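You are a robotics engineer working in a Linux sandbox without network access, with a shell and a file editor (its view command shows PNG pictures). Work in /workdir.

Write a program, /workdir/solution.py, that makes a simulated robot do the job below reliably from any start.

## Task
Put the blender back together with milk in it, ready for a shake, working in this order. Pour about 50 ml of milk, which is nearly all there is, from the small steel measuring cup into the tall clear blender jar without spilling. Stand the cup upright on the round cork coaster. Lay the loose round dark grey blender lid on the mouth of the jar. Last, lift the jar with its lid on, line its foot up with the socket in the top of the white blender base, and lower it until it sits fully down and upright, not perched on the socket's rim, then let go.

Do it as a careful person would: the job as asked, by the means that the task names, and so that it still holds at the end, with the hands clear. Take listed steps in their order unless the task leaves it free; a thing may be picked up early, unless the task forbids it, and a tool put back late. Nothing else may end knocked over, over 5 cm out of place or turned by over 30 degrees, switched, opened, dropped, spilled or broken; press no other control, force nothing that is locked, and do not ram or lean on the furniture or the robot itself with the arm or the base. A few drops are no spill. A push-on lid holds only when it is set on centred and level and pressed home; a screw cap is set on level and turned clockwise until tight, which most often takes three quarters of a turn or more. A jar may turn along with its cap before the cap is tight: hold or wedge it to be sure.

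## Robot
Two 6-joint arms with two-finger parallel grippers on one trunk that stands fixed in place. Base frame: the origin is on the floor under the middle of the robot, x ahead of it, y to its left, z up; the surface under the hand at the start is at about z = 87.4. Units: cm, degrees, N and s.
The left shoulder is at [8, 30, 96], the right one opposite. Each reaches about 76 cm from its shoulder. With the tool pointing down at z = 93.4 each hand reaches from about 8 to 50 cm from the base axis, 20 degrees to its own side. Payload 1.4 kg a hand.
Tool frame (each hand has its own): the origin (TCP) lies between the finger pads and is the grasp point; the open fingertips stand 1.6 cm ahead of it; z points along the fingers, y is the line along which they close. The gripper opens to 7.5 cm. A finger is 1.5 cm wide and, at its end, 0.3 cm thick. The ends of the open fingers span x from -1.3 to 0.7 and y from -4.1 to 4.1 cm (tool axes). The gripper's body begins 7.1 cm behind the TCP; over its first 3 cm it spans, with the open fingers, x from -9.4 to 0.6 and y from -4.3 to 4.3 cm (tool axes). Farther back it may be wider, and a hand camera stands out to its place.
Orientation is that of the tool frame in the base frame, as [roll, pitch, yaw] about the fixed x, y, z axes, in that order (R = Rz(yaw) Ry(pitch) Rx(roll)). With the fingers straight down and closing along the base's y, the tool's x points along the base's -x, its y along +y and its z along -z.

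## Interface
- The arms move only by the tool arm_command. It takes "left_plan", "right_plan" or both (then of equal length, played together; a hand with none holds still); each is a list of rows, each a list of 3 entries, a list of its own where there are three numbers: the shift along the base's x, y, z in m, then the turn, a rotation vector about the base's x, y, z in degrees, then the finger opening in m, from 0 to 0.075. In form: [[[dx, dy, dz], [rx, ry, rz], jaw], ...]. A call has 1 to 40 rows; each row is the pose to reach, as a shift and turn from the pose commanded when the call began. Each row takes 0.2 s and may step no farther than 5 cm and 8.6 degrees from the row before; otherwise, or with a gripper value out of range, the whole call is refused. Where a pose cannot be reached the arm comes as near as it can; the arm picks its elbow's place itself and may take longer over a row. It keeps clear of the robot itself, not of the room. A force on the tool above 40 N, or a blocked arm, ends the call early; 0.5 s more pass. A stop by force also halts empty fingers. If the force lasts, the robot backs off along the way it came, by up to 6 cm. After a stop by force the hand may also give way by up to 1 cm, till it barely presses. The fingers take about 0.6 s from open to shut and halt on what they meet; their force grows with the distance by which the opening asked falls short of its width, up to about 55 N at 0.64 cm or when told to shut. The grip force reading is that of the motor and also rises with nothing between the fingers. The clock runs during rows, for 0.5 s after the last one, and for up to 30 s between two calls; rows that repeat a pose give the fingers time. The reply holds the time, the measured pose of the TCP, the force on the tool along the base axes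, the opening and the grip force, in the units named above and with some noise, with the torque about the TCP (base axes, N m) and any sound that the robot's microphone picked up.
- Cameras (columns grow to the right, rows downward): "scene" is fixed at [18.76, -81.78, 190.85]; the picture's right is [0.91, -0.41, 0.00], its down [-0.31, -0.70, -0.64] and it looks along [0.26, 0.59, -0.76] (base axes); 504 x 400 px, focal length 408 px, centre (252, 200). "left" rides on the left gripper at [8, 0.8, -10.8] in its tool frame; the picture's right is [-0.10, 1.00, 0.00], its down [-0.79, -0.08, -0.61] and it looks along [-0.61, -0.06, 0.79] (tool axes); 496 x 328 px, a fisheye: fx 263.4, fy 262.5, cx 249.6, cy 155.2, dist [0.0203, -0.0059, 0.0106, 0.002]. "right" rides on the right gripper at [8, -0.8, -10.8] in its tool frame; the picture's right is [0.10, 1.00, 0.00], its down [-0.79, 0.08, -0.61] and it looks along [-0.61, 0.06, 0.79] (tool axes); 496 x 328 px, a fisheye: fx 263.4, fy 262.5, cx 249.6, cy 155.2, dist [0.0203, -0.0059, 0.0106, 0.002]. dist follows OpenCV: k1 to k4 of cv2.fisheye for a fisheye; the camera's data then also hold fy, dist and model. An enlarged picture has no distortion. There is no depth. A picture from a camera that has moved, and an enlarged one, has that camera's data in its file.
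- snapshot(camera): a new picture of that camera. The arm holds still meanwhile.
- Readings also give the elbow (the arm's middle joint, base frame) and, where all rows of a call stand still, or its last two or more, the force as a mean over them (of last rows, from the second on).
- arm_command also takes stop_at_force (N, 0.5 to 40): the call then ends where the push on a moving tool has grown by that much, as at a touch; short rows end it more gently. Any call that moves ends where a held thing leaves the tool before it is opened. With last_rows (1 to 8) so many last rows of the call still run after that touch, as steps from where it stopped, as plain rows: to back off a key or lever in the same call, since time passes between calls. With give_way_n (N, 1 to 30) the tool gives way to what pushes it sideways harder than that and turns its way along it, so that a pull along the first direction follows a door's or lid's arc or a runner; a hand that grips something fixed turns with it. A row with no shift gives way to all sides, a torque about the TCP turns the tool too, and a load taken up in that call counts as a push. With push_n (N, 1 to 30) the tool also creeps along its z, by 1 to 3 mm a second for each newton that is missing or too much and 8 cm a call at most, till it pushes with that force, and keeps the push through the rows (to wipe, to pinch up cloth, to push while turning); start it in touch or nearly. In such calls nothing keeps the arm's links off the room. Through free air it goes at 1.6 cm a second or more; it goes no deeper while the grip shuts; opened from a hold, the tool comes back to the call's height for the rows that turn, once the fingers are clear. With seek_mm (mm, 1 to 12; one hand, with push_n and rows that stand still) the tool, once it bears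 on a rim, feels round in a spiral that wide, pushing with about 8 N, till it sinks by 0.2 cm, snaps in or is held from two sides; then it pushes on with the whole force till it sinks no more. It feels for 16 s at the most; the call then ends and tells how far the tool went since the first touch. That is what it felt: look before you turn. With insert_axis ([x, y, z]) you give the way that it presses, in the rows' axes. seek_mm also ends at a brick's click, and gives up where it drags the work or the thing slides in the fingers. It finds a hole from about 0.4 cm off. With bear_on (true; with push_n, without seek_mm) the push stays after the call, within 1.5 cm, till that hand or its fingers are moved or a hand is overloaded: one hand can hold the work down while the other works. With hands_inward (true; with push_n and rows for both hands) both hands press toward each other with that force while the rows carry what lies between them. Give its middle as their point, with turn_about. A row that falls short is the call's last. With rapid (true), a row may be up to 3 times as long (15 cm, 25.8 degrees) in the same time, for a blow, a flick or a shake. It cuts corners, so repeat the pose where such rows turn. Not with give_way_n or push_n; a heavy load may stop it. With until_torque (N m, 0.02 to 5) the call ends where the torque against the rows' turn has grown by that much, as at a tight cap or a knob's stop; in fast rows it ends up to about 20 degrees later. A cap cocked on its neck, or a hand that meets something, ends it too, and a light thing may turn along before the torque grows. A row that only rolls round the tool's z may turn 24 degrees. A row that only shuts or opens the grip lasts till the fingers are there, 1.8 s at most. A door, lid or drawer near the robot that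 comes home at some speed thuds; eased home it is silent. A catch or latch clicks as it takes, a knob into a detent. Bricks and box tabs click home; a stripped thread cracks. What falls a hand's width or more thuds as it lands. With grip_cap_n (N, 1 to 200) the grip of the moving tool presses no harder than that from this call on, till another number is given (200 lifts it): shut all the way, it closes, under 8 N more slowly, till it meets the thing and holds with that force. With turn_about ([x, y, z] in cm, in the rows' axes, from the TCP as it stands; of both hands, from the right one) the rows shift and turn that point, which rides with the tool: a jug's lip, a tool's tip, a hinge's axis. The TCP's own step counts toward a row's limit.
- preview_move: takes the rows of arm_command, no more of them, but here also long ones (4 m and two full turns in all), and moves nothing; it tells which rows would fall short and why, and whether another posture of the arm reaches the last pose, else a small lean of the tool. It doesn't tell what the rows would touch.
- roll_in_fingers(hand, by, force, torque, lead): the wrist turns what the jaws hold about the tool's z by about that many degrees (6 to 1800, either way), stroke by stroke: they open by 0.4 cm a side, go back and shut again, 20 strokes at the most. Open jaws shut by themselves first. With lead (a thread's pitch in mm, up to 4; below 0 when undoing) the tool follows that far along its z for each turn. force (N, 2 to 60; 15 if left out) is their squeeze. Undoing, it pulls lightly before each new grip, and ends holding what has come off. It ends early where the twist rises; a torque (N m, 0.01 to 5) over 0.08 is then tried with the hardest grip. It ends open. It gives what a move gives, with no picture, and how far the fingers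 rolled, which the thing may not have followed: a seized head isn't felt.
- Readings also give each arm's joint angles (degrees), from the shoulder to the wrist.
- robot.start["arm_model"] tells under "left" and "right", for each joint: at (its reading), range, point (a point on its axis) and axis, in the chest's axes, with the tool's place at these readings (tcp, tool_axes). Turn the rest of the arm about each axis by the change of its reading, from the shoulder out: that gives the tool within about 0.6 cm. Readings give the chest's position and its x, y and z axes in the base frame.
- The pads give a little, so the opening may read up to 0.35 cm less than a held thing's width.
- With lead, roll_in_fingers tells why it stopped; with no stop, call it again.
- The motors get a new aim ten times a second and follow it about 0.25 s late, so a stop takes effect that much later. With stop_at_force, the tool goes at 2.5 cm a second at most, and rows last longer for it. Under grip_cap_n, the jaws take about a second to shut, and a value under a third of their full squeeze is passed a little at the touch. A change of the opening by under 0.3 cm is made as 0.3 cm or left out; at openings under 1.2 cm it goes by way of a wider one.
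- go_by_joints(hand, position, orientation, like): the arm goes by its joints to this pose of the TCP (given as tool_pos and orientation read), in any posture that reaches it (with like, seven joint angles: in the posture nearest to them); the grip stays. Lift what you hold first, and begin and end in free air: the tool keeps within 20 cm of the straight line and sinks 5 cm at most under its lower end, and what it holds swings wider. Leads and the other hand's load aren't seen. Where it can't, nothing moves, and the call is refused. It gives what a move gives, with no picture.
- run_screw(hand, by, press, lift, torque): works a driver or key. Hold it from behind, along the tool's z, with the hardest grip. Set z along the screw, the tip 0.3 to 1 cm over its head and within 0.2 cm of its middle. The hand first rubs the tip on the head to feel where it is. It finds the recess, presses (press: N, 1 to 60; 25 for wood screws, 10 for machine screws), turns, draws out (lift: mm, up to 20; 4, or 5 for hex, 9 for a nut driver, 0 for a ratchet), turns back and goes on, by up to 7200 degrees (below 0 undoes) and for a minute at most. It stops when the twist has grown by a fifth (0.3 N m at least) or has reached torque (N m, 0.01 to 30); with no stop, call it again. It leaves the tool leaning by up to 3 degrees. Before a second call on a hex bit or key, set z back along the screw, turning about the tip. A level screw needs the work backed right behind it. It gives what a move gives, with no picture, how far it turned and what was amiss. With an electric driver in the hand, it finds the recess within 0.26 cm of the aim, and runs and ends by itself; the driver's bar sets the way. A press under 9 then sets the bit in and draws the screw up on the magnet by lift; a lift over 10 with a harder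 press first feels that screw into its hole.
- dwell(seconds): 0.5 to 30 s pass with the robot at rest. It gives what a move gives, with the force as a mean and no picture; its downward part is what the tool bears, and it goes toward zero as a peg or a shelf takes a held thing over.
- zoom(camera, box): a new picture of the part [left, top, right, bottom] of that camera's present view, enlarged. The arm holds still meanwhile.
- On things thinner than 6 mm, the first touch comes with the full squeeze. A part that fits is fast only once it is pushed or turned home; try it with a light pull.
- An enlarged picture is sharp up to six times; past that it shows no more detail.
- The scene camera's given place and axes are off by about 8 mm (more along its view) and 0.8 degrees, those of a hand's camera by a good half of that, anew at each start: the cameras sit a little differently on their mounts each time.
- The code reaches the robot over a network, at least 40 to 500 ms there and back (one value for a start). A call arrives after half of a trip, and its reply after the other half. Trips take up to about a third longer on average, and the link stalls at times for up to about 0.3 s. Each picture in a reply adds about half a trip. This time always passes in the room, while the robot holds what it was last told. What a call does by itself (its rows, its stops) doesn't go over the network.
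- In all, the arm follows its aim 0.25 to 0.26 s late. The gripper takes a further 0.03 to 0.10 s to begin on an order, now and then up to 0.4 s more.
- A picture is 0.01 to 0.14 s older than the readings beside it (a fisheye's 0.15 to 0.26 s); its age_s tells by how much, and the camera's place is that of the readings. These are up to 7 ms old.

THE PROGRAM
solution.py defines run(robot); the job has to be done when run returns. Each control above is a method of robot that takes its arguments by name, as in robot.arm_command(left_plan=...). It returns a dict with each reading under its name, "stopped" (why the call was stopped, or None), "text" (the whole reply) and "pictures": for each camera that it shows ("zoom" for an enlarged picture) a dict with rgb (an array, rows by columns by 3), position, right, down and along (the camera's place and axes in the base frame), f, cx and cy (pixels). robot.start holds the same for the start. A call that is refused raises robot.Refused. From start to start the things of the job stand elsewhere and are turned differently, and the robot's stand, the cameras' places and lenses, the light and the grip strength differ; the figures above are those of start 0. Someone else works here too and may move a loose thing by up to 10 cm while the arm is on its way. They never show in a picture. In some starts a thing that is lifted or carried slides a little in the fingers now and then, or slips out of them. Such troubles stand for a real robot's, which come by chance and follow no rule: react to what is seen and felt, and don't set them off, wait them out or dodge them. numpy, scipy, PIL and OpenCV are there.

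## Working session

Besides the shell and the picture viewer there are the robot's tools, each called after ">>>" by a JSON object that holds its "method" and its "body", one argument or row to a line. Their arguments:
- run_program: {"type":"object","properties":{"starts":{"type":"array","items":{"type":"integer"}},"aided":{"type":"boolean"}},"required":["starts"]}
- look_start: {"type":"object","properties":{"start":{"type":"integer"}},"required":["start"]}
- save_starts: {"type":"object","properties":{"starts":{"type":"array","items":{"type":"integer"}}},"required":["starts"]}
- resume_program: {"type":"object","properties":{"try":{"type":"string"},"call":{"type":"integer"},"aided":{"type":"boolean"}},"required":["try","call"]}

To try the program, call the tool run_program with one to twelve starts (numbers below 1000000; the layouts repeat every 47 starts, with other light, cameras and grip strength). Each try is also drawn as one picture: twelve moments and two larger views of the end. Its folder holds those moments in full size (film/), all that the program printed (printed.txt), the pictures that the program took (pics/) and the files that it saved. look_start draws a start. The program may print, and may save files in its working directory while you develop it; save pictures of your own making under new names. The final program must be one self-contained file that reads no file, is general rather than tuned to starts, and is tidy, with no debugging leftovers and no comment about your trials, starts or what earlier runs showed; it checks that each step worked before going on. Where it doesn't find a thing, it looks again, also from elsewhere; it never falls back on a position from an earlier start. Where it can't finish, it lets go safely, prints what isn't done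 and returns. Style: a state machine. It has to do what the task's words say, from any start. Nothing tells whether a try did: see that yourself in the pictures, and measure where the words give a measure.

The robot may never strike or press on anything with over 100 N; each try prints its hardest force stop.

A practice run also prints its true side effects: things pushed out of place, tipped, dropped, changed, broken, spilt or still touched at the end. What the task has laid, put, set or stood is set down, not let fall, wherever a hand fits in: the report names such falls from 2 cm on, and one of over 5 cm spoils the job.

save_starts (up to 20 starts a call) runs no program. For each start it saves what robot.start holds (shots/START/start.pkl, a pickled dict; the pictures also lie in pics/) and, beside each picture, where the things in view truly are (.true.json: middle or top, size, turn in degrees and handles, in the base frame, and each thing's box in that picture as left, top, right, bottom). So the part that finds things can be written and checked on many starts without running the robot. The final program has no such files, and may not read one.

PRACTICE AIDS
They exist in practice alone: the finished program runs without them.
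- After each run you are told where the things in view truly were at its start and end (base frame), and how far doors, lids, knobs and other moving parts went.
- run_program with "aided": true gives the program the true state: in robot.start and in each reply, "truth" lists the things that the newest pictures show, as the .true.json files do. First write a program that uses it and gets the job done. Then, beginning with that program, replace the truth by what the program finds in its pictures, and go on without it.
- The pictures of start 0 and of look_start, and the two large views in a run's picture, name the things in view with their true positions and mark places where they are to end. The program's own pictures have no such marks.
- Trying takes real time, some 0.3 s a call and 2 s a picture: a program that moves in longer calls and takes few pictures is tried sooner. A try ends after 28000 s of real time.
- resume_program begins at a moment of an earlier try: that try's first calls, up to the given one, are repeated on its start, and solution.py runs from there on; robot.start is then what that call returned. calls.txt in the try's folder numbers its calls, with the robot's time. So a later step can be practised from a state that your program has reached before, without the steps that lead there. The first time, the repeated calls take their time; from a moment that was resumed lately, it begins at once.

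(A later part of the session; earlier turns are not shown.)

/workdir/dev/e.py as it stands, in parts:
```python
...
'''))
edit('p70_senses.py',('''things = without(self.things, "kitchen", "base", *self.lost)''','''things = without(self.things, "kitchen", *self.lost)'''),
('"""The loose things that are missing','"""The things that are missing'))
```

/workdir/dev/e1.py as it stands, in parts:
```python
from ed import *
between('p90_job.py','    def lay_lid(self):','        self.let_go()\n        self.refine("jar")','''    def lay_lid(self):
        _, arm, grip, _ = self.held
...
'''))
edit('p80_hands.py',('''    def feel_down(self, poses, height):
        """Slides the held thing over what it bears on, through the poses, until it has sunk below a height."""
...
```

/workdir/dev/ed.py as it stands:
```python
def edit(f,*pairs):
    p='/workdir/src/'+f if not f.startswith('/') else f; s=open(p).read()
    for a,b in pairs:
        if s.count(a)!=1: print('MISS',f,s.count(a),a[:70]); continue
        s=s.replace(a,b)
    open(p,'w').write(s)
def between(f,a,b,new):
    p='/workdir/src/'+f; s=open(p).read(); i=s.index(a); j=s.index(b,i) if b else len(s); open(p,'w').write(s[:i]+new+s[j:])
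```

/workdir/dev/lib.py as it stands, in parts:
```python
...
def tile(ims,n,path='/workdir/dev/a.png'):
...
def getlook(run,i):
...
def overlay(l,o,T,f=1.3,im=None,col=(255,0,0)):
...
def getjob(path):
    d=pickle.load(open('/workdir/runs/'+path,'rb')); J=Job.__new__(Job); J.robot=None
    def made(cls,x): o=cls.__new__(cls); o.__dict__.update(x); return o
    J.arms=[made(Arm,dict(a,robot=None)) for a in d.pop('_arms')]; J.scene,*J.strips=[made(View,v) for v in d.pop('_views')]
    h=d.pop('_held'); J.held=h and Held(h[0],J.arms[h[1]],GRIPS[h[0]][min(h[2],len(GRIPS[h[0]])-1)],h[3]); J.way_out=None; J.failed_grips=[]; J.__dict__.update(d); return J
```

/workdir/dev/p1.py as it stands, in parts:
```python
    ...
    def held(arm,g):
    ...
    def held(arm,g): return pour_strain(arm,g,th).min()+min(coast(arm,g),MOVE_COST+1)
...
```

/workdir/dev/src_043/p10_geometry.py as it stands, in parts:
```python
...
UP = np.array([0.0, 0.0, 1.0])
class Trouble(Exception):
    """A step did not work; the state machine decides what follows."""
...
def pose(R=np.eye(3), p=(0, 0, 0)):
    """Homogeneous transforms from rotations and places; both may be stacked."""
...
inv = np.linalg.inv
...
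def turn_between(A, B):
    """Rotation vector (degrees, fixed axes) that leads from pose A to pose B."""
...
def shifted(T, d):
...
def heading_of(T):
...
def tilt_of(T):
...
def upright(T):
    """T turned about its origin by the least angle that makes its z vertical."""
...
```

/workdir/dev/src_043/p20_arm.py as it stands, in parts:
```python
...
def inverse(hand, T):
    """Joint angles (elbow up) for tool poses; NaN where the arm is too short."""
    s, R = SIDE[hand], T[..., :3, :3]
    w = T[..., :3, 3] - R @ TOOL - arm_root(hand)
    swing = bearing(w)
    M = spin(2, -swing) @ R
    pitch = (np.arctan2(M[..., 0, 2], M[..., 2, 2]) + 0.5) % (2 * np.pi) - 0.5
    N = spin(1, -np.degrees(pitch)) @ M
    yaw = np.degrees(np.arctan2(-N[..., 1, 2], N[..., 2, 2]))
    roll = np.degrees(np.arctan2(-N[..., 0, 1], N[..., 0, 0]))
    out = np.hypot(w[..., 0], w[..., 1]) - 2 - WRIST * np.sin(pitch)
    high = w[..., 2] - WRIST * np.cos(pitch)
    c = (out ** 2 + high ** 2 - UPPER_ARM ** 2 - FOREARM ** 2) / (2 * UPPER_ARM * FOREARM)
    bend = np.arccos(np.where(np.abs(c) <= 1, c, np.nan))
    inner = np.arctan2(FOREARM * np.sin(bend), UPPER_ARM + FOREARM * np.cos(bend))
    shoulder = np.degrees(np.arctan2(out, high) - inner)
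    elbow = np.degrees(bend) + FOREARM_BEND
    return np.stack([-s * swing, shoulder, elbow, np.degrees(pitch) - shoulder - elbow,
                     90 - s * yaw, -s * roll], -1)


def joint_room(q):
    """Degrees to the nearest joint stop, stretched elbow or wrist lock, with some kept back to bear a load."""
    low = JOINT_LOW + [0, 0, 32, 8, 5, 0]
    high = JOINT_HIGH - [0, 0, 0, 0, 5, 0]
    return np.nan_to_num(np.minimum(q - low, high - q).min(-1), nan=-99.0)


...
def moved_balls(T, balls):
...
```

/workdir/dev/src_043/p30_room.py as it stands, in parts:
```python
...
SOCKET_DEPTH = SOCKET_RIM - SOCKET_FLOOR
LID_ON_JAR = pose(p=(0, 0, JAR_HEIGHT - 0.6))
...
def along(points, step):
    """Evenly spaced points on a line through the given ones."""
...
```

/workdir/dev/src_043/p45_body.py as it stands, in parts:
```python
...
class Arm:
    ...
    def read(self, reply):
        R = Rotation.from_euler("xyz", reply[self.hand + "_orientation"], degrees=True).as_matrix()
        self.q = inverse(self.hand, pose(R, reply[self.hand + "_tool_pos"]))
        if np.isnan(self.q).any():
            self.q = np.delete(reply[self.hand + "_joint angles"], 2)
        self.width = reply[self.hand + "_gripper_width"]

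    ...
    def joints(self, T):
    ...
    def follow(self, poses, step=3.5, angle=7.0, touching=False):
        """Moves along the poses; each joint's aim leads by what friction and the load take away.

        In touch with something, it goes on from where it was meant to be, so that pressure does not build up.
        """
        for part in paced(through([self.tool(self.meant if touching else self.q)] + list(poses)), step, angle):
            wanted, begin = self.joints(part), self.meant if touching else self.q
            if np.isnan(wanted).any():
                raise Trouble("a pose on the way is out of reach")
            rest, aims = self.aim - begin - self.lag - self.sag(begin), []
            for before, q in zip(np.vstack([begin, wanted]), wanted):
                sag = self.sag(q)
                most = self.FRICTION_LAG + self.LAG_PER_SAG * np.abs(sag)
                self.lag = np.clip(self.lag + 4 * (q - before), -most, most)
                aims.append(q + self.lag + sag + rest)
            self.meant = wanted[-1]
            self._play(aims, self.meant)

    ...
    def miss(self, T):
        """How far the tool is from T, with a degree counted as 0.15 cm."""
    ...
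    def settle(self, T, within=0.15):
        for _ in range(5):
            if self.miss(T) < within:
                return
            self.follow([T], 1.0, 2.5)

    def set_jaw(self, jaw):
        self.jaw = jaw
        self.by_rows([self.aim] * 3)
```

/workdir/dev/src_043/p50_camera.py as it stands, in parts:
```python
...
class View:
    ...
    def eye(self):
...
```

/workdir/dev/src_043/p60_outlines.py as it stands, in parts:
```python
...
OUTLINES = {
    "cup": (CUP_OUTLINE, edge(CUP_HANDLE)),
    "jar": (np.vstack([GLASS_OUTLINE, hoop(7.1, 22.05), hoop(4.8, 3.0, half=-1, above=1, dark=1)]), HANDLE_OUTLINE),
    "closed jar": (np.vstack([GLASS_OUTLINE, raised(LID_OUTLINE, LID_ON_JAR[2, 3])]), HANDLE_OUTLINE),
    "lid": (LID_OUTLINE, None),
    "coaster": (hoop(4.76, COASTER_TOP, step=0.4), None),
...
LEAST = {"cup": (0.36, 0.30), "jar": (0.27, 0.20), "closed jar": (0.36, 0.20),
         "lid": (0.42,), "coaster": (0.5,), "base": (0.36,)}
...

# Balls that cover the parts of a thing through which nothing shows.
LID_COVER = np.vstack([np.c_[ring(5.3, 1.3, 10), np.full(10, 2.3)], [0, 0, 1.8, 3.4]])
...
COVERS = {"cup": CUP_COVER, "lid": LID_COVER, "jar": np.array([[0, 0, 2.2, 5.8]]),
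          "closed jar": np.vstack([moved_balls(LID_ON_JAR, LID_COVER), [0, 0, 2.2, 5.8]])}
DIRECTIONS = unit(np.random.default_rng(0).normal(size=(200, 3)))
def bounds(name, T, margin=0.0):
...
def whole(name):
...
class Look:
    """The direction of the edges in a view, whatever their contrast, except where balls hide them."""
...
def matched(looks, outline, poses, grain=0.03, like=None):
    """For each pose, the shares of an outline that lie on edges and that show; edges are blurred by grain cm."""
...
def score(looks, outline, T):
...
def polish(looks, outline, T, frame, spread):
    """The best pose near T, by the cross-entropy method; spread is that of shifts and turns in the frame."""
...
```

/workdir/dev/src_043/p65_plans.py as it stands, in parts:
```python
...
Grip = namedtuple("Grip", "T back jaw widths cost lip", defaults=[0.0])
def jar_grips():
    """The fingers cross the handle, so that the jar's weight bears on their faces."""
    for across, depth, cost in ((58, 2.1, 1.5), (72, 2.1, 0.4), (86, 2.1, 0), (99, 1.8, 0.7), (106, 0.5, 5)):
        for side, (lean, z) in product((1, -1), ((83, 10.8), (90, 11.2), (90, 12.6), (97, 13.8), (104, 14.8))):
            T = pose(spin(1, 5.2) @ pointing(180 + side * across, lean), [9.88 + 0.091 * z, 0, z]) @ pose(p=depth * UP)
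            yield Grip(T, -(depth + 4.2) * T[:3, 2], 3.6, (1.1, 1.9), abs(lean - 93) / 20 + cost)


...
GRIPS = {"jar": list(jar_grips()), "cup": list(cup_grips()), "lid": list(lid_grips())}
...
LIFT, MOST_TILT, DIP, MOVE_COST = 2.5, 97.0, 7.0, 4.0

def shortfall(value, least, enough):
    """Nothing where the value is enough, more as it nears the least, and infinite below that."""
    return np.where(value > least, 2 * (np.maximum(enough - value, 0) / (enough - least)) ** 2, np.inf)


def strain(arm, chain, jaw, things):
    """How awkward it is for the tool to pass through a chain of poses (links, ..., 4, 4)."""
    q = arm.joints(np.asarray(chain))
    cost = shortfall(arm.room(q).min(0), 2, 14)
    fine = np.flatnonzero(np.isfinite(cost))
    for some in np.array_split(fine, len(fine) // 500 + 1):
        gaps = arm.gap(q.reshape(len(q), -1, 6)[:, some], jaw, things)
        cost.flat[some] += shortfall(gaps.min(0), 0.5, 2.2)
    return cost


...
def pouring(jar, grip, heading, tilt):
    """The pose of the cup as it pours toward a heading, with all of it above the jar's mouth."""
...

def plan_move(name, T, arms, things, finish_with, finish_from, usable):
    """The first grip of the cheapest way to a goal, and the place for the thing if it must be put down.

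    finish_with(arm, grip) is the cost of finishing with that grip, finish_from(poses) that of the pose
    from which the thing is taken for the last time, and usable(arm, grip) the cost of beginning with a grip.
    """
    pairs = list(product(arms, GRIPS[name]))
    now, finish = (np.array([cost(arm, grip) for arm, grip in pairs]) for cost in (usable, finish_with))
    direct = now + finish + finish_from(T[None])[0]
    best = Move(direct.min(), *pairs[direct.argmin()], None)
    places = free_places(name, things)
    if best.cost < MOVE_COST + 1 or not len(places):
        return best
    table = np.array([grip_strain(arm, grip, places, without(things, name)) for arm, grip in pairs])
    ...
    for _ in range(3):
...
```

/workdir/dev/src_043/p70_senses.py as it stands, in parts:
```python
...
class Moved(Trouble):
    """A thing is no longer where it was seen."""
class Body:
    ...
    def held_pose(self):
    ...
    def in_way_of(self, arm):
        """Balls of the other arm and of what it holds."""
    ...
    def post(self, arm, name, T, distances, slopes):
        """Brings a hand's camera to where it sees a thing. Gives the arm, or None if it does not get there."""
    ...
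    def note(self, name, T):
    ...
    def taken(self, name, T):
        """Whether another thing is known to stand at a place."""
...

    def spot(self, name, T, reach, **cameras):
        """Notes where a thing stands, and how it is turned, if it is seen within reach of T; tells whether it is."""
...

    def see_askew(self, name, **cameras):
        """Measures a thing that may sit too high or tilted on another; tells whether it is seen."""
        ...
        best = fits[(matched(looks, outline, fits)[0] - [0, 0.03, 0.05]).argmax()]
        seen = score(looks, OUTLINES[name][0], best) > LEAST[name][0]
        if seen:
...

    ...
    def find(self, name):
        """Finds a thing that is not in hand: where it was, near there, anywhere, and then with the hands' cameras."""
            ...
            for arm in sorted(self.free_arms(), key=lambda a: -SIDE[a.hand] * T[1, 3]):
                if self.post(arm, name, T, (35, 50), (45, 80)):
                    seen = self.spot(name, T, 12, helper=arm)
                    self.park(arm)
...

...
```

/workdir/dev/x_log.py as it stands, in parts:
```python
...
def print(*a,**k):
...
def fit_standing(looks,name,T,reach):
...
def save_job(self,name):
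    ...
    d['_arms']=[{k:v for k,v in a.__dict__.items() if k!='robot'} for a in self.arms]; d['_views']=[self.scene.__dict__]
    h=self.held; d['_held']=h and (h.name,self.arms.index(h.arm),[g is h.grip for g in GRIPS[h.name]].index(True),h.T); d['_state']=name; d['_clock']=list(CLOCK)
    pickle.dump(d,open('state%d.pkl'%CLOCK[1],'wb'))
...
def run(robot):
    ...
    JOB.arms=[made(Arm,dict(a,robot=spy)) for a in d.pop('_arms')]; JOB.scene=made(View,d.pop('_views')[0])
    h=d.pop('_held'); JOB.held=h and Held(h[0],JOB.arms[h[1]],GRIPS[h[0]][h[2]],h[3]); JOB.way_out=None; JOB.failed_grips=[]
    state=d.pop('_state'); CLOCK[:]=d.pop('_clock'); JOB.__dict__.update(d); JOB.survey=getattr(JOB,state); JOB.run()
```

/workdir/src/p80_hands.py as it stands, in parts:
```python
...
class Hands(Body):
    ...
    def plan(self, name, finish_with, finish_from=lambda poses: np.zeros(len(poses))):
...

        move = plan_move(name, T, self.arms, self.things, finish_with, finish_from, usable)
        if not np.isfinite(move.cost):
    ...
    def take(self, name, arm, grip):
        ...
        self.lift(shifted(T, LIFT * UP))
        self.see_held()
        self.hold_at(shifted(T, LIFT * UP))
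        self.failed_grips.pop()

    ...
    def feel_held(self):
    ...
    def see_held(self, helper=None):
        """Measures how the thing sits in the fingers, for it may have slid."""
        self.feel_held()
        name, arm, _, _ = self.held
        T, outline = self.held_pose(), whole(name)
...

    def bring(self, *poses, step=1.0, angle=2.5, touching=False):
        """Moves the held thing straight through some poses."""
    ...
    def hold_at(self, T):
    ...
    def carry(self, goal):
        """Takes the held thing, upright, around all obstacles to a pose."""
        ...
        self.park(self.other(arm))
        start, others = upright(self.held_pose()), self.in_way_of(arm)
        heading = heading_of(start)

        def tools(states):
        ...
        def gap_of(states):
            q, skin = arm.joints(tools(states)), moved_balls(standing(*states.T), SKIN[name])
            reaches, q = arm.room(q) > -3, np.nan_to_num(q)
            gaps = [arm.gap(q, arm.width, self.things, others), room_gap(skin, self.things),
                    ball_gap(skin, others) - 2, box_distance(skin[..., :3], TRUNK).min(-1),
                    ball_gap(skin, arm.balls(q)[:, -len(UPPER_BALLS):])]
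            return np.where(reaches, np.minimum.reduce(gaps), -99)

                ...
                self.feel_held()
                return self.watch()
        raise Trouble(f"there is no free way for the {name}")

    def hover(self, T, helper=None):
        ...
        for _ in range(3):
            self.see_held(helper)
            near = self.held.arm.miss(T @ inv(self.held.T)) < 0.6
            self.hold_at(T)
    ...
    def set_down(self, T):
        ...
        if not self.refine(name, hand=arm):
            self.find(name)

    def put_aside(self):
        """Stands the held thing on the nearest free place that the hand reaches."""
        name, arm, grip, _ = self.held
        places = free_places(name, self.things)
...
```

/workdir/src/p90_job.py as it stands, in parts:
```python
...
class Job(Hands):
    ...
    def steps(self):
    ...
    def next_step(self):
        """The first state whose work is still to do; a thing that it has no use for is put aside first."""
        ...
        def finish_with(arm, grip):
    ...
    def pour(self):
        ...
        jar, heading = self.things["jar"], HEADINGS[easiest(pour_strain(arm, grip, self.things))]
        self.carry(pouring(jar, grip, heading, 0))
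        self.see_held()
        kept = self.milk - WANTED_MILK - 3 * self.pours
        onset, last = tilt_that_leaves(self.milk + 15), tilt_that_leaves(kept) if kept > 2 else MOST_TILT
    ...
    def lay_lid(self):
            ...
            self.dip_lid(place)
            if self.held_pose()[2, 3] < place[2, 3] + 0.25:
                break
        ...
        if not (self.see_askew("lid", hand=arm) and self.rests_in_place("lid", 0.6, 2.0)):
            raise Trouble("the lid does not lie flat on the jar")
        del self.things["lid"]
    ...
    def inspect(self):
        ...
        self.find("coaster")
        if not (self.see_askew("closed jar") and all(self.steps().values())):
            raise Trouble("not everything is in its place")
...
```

```bash
cd /workdir/dev; python - <<'E'
from ed import *
edit('p20_arm.py',
 ('"""Joint angles (elbow up) for tool poses; NaN where the arm is too short."""','"""Joint angles (elbow up) for tool poses; where the arm is too short, it stretches toward them."""'),
 ('np.arccos(np.where(np.abs(c) <= 1, c, np.nan))','np.arccos(np.clip(c, -1, 0.985))'),
 ('return np.nan_to_num(np.minimum(q - low, high - q).min(-1), nan=-99.0)','return np.minimum(q - low, high - q).min(-1)'))
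edit('p45_body.py',
 ('''        if np.isnan(self.q).any():
            self.q = np.delete(reply[self.hand + "_joint angles"], 2)
''',''),
 ('''            if np.isnan(wanted).any():
                raise Trouble("a pose on the way is out of reach")
''',''),
 ('''            self.follow([T], 1.0, 2.5)
''','''            self.follow([T], 1.0, 2.5)
        if self.miss(T) > 1.5:
            raise Trouble(f"the {self.hand} hand does not get where it should")
'''))
edit('p60_outlines.py',
 ('''          "closed jar": np.vstack([moved_balls(LID_ON_JAR, LID_COVER), [0, 0, 2.2, 5.8]])}''',
  '''          "closed jar": np.vstack([moved_balls(LID_ON_JAR, LID_COVER), [0, 0, 2.2, 5.8]]),
          "kitchen": along([[-1.5, -40, 51, 6], [-1.5, 60, 51, 6]], 3.0)}'''),
 ('# Balls that cover the parts of a thing through which nothing shows.','# Balls that cover the parts of a thing through which nothing shows, and the edge of the wall cupboard.'))
edit('p65_plans.py',
 ('((58, 2.1, 1.5), (72, 2.1, 0.4), (86, 2.1, 0), (99, 1.8, 0.7), (106, 0.5, 5)):','((60, 2.1, 2.2), (68, 2.1, 1.2), (76, 2.1, 0.4), (86, 2.1, 0), (99, 1.8, 0.7), (106, 0.5, 5)):'),
 ('((83, 10.8), (90, 11.2), (90, 12.6), (97, 13.8), (104, 14.8))','((83, 10.8), (90, 11.2), (90, 12.6), (97, 12.4), (97, 13.8), (104, 14.8))'),
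 ('shortfall(arm.room(q).min(0), 2, 14)','shortfall(arm.room(q).min(0), 14, 2, -4)'),
 ('shortfall(gaps.min(0), 0.5, 2.2)','shortfall(gaps.min(0), 2.2, 0.5, -0.3)'),
 ('def plan_move(name, T, arms, things,','def plan_move(name, T, pairs, things,'),
 ('''    pairs = list(product(arms, GRIPS[name]))
''',''),
 ('    finish_with(arm, grip) is the cost','    Each pair is an arm and a grip. finish_with(arm, grip) is the cost'))
between('p65_plans.py','def shortfall','def strain','''def shortfall(value, enough, least, limit):
    """Nothing where the value is enough, some down to the least, much below that, and infinite below the limit."""
    share = np.maximum(enough - value, 0) / (enough - least)
    return np.where(value > limit, np.where(share < 1, 2, 12) * share ** 2, np.inf)


''')
between('p70_senses.py','    def spot(self','    def see_askew','''    def spot(self, name, T, reach, helper=None):
        """Notes where a thing stands, and how it is turned, if it is seen within reach of T; tells whether it is."""
        looks, outline = self.looks(name, T, reach, helper=helper)[-1:], whole(name)
        T, sure = fit_standing(looks, name, T, reach)
        if self.taken(name, T):
            return False
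        if reach > 4:
            return sure > 0.7 and self.spot(name, T, 0.8, helper)
        if "kitchen" not in self.things:
            # The cameras are not yet calibrated, so the thing may seem to lean.
            leaning = polish(looks, outline, T, pose(p=bounds(name, T)[0]), [0.3, 0.3, 0.5, 1.2, 1.2, 0])
            sure = max(sure, score(looks, outline, leaning) / LEAST[name][0])
        if sure >= 1:
            self.note(name, T)
        return sure >= 1

''')
edit('p70_senses.py',('''                if self.post(arm, name, T, (35, 50), (45, 80)):
                    seen = self.spot(name, T, 12, helper=arm)''','''                if self.post(arm, name, T, (35, 50), (45, 80)) or self.post(arm, name, T, (40, 70), (20, 45)):
                    seen = self.spot(name, T, 12, arm)'''))
edit('p80_hands.py',
 ('''        move = plan_move(name, T, self.arms, self.things, finish_with, finish_from, usable)''',
  '''        pairs = list(product(self.arms, GRIPS[name])) + ([(self.held.arm, self.held.grip)] if self.held else [])
        move = plan_move(name, T, pairs, self.things, finish_with, finish_from, usable)'''),
 ('''        self.see_held()
        self.hold_at(shifted(T, LIFT * UP))
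        self.failed_grips.pop()''','''        self.check_grip()
        self.hold_at(shifted(T, LIFT * UP))
        self.failed_grips.pop()'''),
 ('''    def bring(self,''','''    def check_grip(self, helper=None):
        """Looks at the held thing; if it has slid far, the plans have to be made anew for the grip as it now is."""
        self.see_held(helper)
        name, _, grip, T = self.held
        slide = T @ grip.T
        if np.linalg.norm(slide[:3, 3]) > 2.0 or np.linalg.norm(turn_between(np.eye(4), slide)) > 7:
            self.held = self.held._replace(grip=grip._replace(T=inv(T)))
            raise Moved(f"the {name} has slid in the fingers")

    def watch(self):
        super().watch()
        if self.held:
            self.check_grip()

    def bring(self,'''),
 ('''        start, others = upright(self.held_pose()), self.in_way_of(arm)
        heading = heading_of(start)
''','''        start = shifted(upright(self.held_pose()), np.clip(0.4 * tilt_of(self.held_pose()) - 1, 0, 8) * UP)
        heading, others = heading_of(start), self.in_way_of(arm)
        room = min(arm.room(arm.joints(np.array([start, goal]) @ inv(in_tool))).min() - 0.5, -3)
'''),
 ('''            reaches, q = arm.room(q) > -3, np.nan_to_num(q)
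''',''),
 ('return np.where(reaches, np.minimum.reduce(gaps), -99)','return np.where(arm.room(q) > room, np.minimum.reduce(gaps), -99)'),
 ('''                self.feel_held()
                return self.watch()''','''                return self.watch()'''),
 ('''            self.see_held(helper)
            near =''','''            self.check_grip(helper)
            near ='''))
edit('p90_job.py',
 ('''            self.find(name)
        return self.next_step()

    def measure_milk''','''            self.find(name)
        self.things["kitchen"] = self.things["base"]
        return self.next_step()

    def measure_milk'''),
 ('''        self.carry(pouring(jar, grip, heading, 0))
        self.see_held()
''','''        self.carry(pouring(jar, grip, heading, 0))
'''),
 ('''        self.watch()
        self.see_held()
''','''        self.watch()
'''),
 ('place[2, 3] + 0.25','place[2, 3] + 0.14'),
 ('''            raise Trouble("the lid does not lie flat''','''            self.things["lid"] = upright(self.things["lid"])
            raise Trouble("the lid does not lie flat'''),
 ('''        if not (self.see_askew("closed jar") and all(self.steps().values())):''','''        if not self.see_askew("closed jar"):
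            self.find("closed jar")
        if not all(self.steps().values()):'''))
edit('/workdir/dev/x_log.py',("[g is h.grip for g in GRIPS[h.name]].index(True),h.T)","tuple(h.grip),h.T)"),("GRIPS[h[0]][h[2]],h[3])","Grip(*h[2]) if isinstance(h[2],tuple) else GRIPS[h[0]][h[2]],h[3])"))
edit('/workdir/dev/lib.py',("GRIPS[h[0]][min(h[2],len(GRIPS[h[0]])-1)]","Grip(*h[2]) if isinstance(h[2],tuple) else GRIPS[h[0]][min(h[2],len(GRIPS[h[0]])-1)]"))
E
export OMP_NUM_THREADS=1; python - <<'E'
from lib import *
ims=[]
for run,i in (('043_start21',49),('043_start21',51),('043_start30',53),('043_start30',55)):
    d=getlook(run,i); v=d['looks'][0].view; T=d['T']; l=Look(v,moved_balls(d['things']['kitchen'],COVERS['kitchen'])); l.free*=d['looks'][0].free
    o=whole('closed jar'); spread = np.array([0.2, 0.2, 0.15, 1.0, 1.0, 2.0])
    fits = np.array([polish([l], o, g, g, w * spread) for g, w in ((T, 1), (T, 4), (shifted(T, SOCKET_DEPTH * UP), 4))])
    print(matched([l],o,fits),[round(score([l],OUTLINES['closed jar'][0],F),2) for F in fits],[((F-d['things']['base'])[:3,3].round(1),tilt_of(F).round(1)) for F in fits],matched([l], OUTLINES['closed jar'][0], T[None], 0.06)[:, 0])
    ims.append(overlay(l,o,fits[0],1))
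tile(ims,4)
E
```

```text
[[0.18 0.19 0.17]
 [0.36 0.36 0.35]] [np.float64(0.32), np.float64(0.35), np.float64(0.3)] [(array([ 0.2, -0.2, 13.4]), np.float64(1.0)), (array([-0.1, -0.3, 13.3]), np.float64(0.6)), (array([-0.4,  1.4, 15.1]), np.float64(1.1))] [0.04 0.25]
[[0.19 0.2  0.17]
 [0.37 0.36 0.36]] [np.float64(0.34), np.float64(0.36), np.float64(0.3)] [(array([ 0. , -0.2, 13.3]), np.float64(0.6)), (array([-0. , -0.3, 13.3]), np.float64(0.5)), (array([-0.4,  1.5, 15.3]), np.float64(1.4))] [0.04 0.25]
[[0.2  0.19 0.17]
 [0.33 0.33 0.33]] [np.float64(0.27), np.float64(0.27), np.float64(0.22)] [(array([ 0.2, -0. , 13.4]), np.float64(1.5)), (array([ 0.2, -0.2, 13.2]), np.float64(1.5)), (array([-0.3,  1.3, 15.5]), np.float64(2.6))] [0.1  0.23]
[[0.09 0.09 0.08]
 [0.47 0.47 0.46]] [np.float64(0.18), np.float64(0.15), np.float64(0.16)] [(array([-30.2,  41.3,   0.6]), np.float64(2.2)), (array([-30.3,  40.9,   0.6]), np.float64(8.9)), (array([-30.2,  41.9,   3.4]), np.float64(3.4))] [0.04 0.42]
```

View /workdir/dev/a.png

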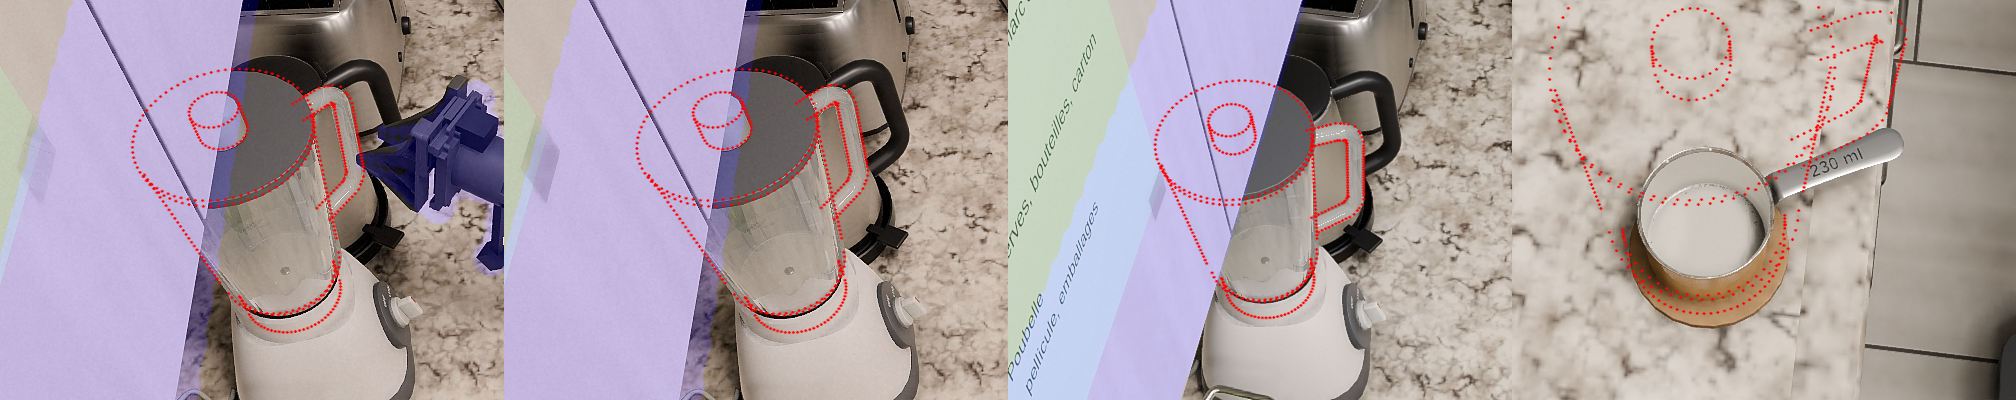

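```bash
cd /workdir/dev; python - <<'E'
from ed import *
edit('p70_senses.py',('seen = score(looks, OUTLINES[name][0], best) > LEAST[name][0]','seen = score(looks, outline, best) > LEAST[name][0]'))
E
./mk.sh; export OMP_NUM_THREADS=1; timeout 500 python p2.py "(21,23,30,0,1,9,16)" | cut -c1-220
```

```text
21 cup(56,-22,-173) [0.1 r hdl52] co0.1 |jar(44,-3,-82) [5.6 r b-86/l90/z13](44,-8,-90) [1.3 r b-69/l99/z14] |lid [0.1 r hdl52] 4s
23 cup(50,-18,131) [0.6 l hdl52] co0.0 |jar(47,4,12) [6.8 r b-99/l89/z13](44,6,-90) [1.1 r b-69/l99/z14] |lid [4.7 r hdl52](44,-18,30) [0.1 l hdl52] 4s
30 cup(42,-28,-1) [6.1 r rim25](44,-28,-120) [0.0 r hdl52] co0.0 |jar(47,-8,-95) [1.6 r b-77/l98/z14] |lid [1.0 r hdl52] 3s
0 cup(54,-33,-173) [0.0 r hdl52] co0.0 |jar(48,-9,63) [5.5 r b99/l89/z13](44,-8,135) [0.4 r b77/l98/z13] |lid [0.1 r hdl52] 4s
1 cup(55,-29,-177) [0.0 r hdl52] co0.0 |jar(52,-15,0) [11.3 r b-105/l82/z11](48,-18,-90) [0.8 r b-77/l98/z14] |lid [0.1 r hdl52] 4s
9 cup(40,-30,40) [6.2 r rim25](39,-28,120) [0.1 l hdl52] co0.0 |jar(42,-7,164) [0.1 r b86/l90/z13] |lid [0.1 r hdl52] 3s
16 cup(55,-24,136) [1.0 l hdl58] co0.2 |jar(51,-3,167) [5.3 r b86/l90/z13](44,12,135) [0.7 r b69/l99/z13] |lid [4.7 r hdl52](44,-18,0) [0.1 l hdl52] 5s
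```

>>> {"method": "run_program", "body": {
  "starts": [26,27,28,21,30,31,32,33,34,35,36,37],
  "aided": true
}}

```text
start 26: the program crashed; ended at 603 s after 443 calls; force stops 0; side effects: blender jar is still touched; picture: runs/049_start26/film.png
truly, at the start (base frame, cm): measuring cup middle [42.4, -20.3, 94.0], turned 64.0 degrees; blender jar middle [54.6, 0.0, 102.4], turned 180.0 degrees; cork coaster middle [41.6, 25.1, 91.6], turned 156.0 degrees; blender jar lid middle [50.0, -40.0, 93.5], turned -180.0 degrees; blender base jar seat top [76.5, -16.5, 104.9], turned -80.0 degrees; knotted salt sachet middle [47.5, 48.5, 95.5], turned 180.0 degrees; kettle switch middle [69.4, -31.0, 95.2], turned to 0.0 degrees (shut 0.0, open 14.0); pot cupboard right door middle [39.9, 37.1, 48.7], turned to 0.0 degrees (shut 0.0, open 100.0); broccoli floret middle [68.3, 15.1, 101.3], turned -31.0 degrees; broccoli floret middle [68.2, 18.7, 105.2], turned -104.0 degrees; broccoli floret middle [70.7, 17.2, 97.1], turned 115.0 degrees; blender base dial middle [66.7, -18.2, 98.4], turned to 0.0 degrees (shut 0.0, open 140.0); crumpled freezer bag middle [57.0, 64.0, 93.1], turned 180.0 degrees; broccoli floret middle [71.4, 13.5, 96.0], turned -87.0 degrees; broccoli floret middle [70.0, 10.7, 98.8], turned 165.0 degrees
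truly, at the end (base frame, cm): measuring cup middle [38.9, 28.2, 94.5], turned 132.0 degrees; blender jar middle [75.0, -18.1, 121.5], turned 44.0 degrees; cork coaster middle [41.7, 25.1, 91.6], turned 156.0 degrees; blender jar lid middle [76.9, -15.9, 133.8], turned 113.0 degrees; kettle lid middle [78.8, -36.8, 112.9], turned to -0.0 degrees (shut 0.0, open 82.0); broccoli floret middle [71.1, 7.1, 102.2], turned 12.0 degrees; broccoli floret middle [71.2, 11.6, 103.2], turned -129.0 degrees; broccoli floret middle [74.1, 4.4, 103.7], turned 105.0 degrees; broccoli floret middle [68.2, 18.7, 105.2], turned -104.0 degrees; broccoli floret middle [68.3, 15.1, 101.3], turned -31.0 degrees; broccoli floret middle [70.0, 10.7, 98.8], turned 165.0 degrees; broccoli floret middle [73.0, 7.2, 98.1], turned -123.0 degrees; broccoli floret middle [72.5, 16.4, 103.8], turned 90.0 degrees; broccoli floret middle [75.2, 11.5, 103.5], turned -165.0 degrees; broccoli floret middle [77.4, 4.6, 100.5], turned -75.0 degrees; broccoli floret middle [71.4, 13.5, 96.0], turned -87.0 degrees
truly, parts that move: kettle switch turns from 0 (shut) to 14 (open) degrees: 0 at the start, 0 to 0 on the way, 0 at the end; pot cupboard right door turns from 0 (shut) to 100 (open) degrees: 0 at the start, 0 to 0 on the way, 0 at the end; blender base dial turns from 0 (shut) to 140 (open) degrees: 0 at the start, 0 to 0 on the way, 0 at the end; breakfast top drawer slides from 0 (shut) to 400 (open) mm: 0 at the start, 0 to 0 on the way, 0 at the end; coffee maker brew button slides from 0 (shut) to 3 (open) mm: -0 at the start, -0 to -0 on the way, -0 at the end; kettle lid turns from 0 (shut) to 82 (open) degrees: -0 at the start, -0 to -0 on the way, -0 at the end; toaster cancel button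 slides from 0 (shut) to 2 (open) mm: -0 at the start, -0 to -0 on the way, -0 at the end; toaster browning dial turns from 0 (shut) to 250 (open) degrees: 100 at the start, 100 to 100 on the way, 100 at the end
About 49 of 62 ml are in the jar.
Traceback (most recent call last):
  File "solution.py", line 1943, in run
    if not RESUME: JOB=Job(spy); return JOB.run()
                                        ~~~~~~~^^
  File "solution.py", line 1597, in run
    state = state()
  File "solution.py", line 1893, in g
    r=f(self,*a,**k)
  File "solution.py", line 1784, in seat_jar
    helper = self.post_at_socket(self.other(arm))
  File "solution.py", line 1894, in g
    if after: after(self,r,*a,**k)
              ~~~~~^^^^^^^^^^^^^^^
  File "solution.py", line 1925, in <lambda>
    wrap(Job,'post_at_socket',b_sock,lambda s,r,a: log('helper',bool(r),(a.errors-s.before)[6:9],'eye',a.camera()[:3,3].round(),'base',fmt(s.things['base']),each(s.last_looks,whole('base'),s.things['base']),dump('base','base',s.last_looks,s.things['base'])))
                                                                         ~~~~~~~~^~~~~~~~~
ValueError: operands could not be broadcast together with shapes (15,) (4,4)

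start 27: the program crashed; ended at 633 s after 396 calls; force stops 0; side effects: blender jar is still touched; picture: runs/049_start27/film.png
truly, at the start (base frame, cm): measuring cup middle [47.1, -19.2, 94.0], turned 102.0 degrees; blender jar middle [54.6, 0.0, 102.4], turned 180.0 degrees; cork coaster middle [41.4, 28.7, 91.6], turned -103.0 degrees; blender jar lid middle [50.0, -40.0, 93.5], turned -180.0 degrees; blender base jar seat top [76.5, -16.5, 104.9], turned -80.0 degrees; knotted salt sachet middle [47.5, 48.5, 95.5], turned 180.0 degrees; blender base dial middle [66.7, -18.2, 98.4], turned to 0.0 degrees (shut 0.0, open 140.0); kettle switch middle [69.4, -31.0, 95.2], turned to 0.0 degrees (shut 0.0, open 14.0); pot cupboard right door middle [39.9, 37.1, 48.7], turned to 0.0 degrees (shut 0.0, open 100.0); broccoli floret middle [68.2, 18.7, 105.2], turned -104.0 degrees; broccoli floret middle [68.3, 15.1, 101.3], turned -31.0 degrees; broccoli floret middle [70.7, 17.2, 97.1], turned 115.0 degrees; crumpled freezer bag middle [57.0, 64.0, 93.1], turned 180.0 degrees; breakfast top drawer middle [57.8, -1.7, 70.4], slid to 0.0 (shut 0.0, open 40.0); broccoli floret middle [71.4, 13.5, 96.0], turned -87.0 degrees
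truly, at the end (base frame, cm): measuring cup middle [37.9, 30.9, 94.5], turned 147.0 degrees; blender jar middle [74.9, -18.1, 121.1], turned 46.0 degrees; cork coaster middle [41.5, 28.7, 91.6], turned -103.0 degrees; blender jar lid middle [76.8, -16.1, 133.6], turned -166.0 degrees; kettle lid middle [78.8, -36.8, 112.9], turned to -0.0 degrees (shut 0.0, open 82.0); broccoli floret middle [71.1, 7.1, 102.2], turned 12.0 degrees; broccoli floret middle [71.2, 11.6, 103.2], turned -129.0 degrees; broccoli floret middle [74.1, 4.4, 103.7], turned 105.0 degrees; broccoli floret middle [70.0, 10.7, 98.8], turned 165.0 degrees; broccoli floret middle [68.2, 18.7, 105.2], turned -104.0 degrees; broccoli floret middle [68.3, 15.1, 101.3], turned -31.0 degrees; blender base dial middle [66.7, -18.2, 98.4], turned to 0.0 degrees (shut 0.0, open 140.0); kettle middle [76.3, -38.2, 102.8], turned -150.0 degrees; broccoli floret middle [72.5, 16.4, 103.8], turned 90.0 degrees; broccoli floret middle [75.2, 11.5, 103.5], turned -165.0 degrees; blender base middle [76.5, -16.5, 99.6], turned -80.0 degrees
truly, parts that move: blender base dial turns from 0 (shut) to 140 (open) degrees: 0 at the start, 0 to 0 on the way, 0 at the end; kettle switch turns from 0 (shut) to 14 (open) degrees: 0 at the start, 0 to 0 on the way, 0 at the end; pot cupboard right door turns from 0 (shut) to 100 (open) degrees: 0 at the start, 0 to 0 on the way, 0 at the end; breakfast top drawer slides from 0 (shut) to 400 (open) mm: 0 at the start, 0 to 0 on the way, 0 at the end; coffee maker brew button slides from 0 (shut) to 3 (open) mm: -0 at the start, -0 to -0 on the way, -0 at the end; kettle lid turns from 0 (shut) to 82 (open) degrees: -0 at the start, -0 to -0 on the way, -0 at the end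; toaster cancel button slides from 0 (shut) to 2 (open) mm: -0 at the start, -0 to -0 on the way, -0 at the end; toaster browning dial turns from 0 (shut) to 250 (open) degrees: 100 at the start, 100 to 100 on the way, 100 at the end
About 45 of 68 ml are in the jar.
Traceback (most recent call last):
  File "solution.py", line 1943, in run
    if not RESUME: JOB=Job(spy); return JOB.run()
                                        ~~~~~~~^^
  File "solution.py", line 1597, in run
    state = state()
  File "solution.py", line 1893, in g
    r=f(self,*a,**k)
  File "solution.py", line 1784, in seat_jar
    helper = self.post_at_socket(self.other(arm))
  File "solution.py", line 1894, in g
    if after: after(self,r,*a,**k)
              ~~~~~^^^^^^^^^^^^^^^
  File "solution.py", line 1925, in <lambda>
    wrap(Job,'post_at_socket',b_sock,lambda s,r,a: log('helper',bool(r),(a.errors-s.before)[6:9],'eye',a.camera()[:3,3].round(),'base',fmt(s.things['base']),each(s.last_looks,whole('base'),s.things['base']),dump('base','base',s.last_looks,s.things['base'])))
                                                                         ~~~~~~~~^~~~~~~~~
ValueError: operands could not be broadcast together with shapes (15,) (4,4)

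start 28: the program crashed; ended at 755 s after 499 calls; force stops 0; side effects: blender jar is still touched; picture: runs/049_start28/film.png
truly, at the start (base frame, cm): measuring cup middle [47.6, -30.9, 94.0], turned 10.0 degrees; blender jar middle [49.8, -12.0, 102.4], turned -74.0 degrees; cork coaster middle [52.7, 11.0, 91.6], turned 57.0 degrees; blender jar lid middle [50.0, -50.0, 93.5], turned -180.0 degrees; blender base jar seat top [76.5, -26.5, 104.9], turned -80.0 degrees; knotted salt sachet middle [47.5, 38.5, 95.5], turned 180.0 degrees; crumpled freezer bag middle [57.0, 54.0, 93.1], turned 180.0 degrees; coffee carafe middle [46.1, -86.3, 104.2], turned 138.0 degrees; small cutting board middle [56.0, 58.5, 91.6], turned -180.0 degrees; corner cupboard door middle [25.3, -69.9, 48.7], turned to 0.0 degrees (shut 0.0, open 100.0); pot cupboard right door middle [39.9, 27.1, 48.7], turned to 0.0 degrees (shut 0.0, open 100.0)
truly, at the end (base frame, cm): measuring cup middle [48.5, 10.0, 94.5], turned -165.0 degrees; blender jar middle [74.8, -24.3, 121.6], turned -46.0 degrees; cork coaster middle [52.7, 11.0, 91.6], turned 57.0 degrees; blender jar lid middle [76.9, -26.3, 134.0], turned -87.0 degrees; blender base jar seat top [76.5, -26.5, 104.9], turned -80.0 degrees; broccoli floret middle [68.2, 8.7, 105.2], turned -104.0 degrees; broccoli floret middle [68.3, 5.1, 101.3], turned -31.0 degrees; broccoli floret middle [71.2, 1.6, 103.2], turned -129.0 degrees; broccoli floret middle [74.1, -5.6, 103.7], turned 105.0 degrees; broccoli floret middle [72.5, 6.4, 103.8], turned 90.0 degrees; broccoli floret middle [71.1, -2.9, 102.2], turned 12.0 degrees; broccoli floret middle [70.0, 0.7, 98.8], turned 165.0 degrees;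 broccoli floret middle [70.2, 10.8, 100.8], turned -107.0 degrees; broccoli floret middle [75.2, 1.5, 103.5], turned -165.0 degrees; broccoli floret middle [70.7, 7.2, 97.1], turned 115.0 degrees; broccoli floret middle [77.4, -5.4, 100.5], turned -75.0 degrees
truly, parts that move: corner cupboard door turns from 0 (shut) to 100 (open) degrees: 0 at the start, 0 to 0 on the way, 0 at the end; pot cupboard right door turns from 0 (shut) to 100 (open) degrees: 0 at the start, 0 to 0 on the way, 0 at the end; blender base dial turns from 0 (shut) to 140 (open) degrees: 0 at the start, 0 to 0 on the way, 0 at the end; breakfast top drawer slides from 0 (shut) to 400 (open) mm: 0 at the start, 0 to 0 on the way, 0 at the end; kettle switch turns from 0 (shut) to 14 (open) degrees: 0 at the start, 0 to 0 on the way, 0 at the end; kettle lid turns from 0 (shut) to 82 (open) degrees: -0 at the start, -0 to -0 on the way, -0 at the end; toaster cancel button slides from 0 (shut) to 2 (open) mm: -0 at the start, -0 to -0 on the way, -0 at the end; toaster browning dial turns from 0 (shut) to 250 (open) degrees: 100 at the start, 100 to 100 on the way, 100 at the end
take_cup: stopped in row 2 (right hand): the held thing left the tool; the commanded pose is now the measured one
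take_cup: the cup has slid in the fingers
stand_cup: the cup has slid in the fingers
About 48 of 67 ml are in the jar.
Traceback (most recent call last):
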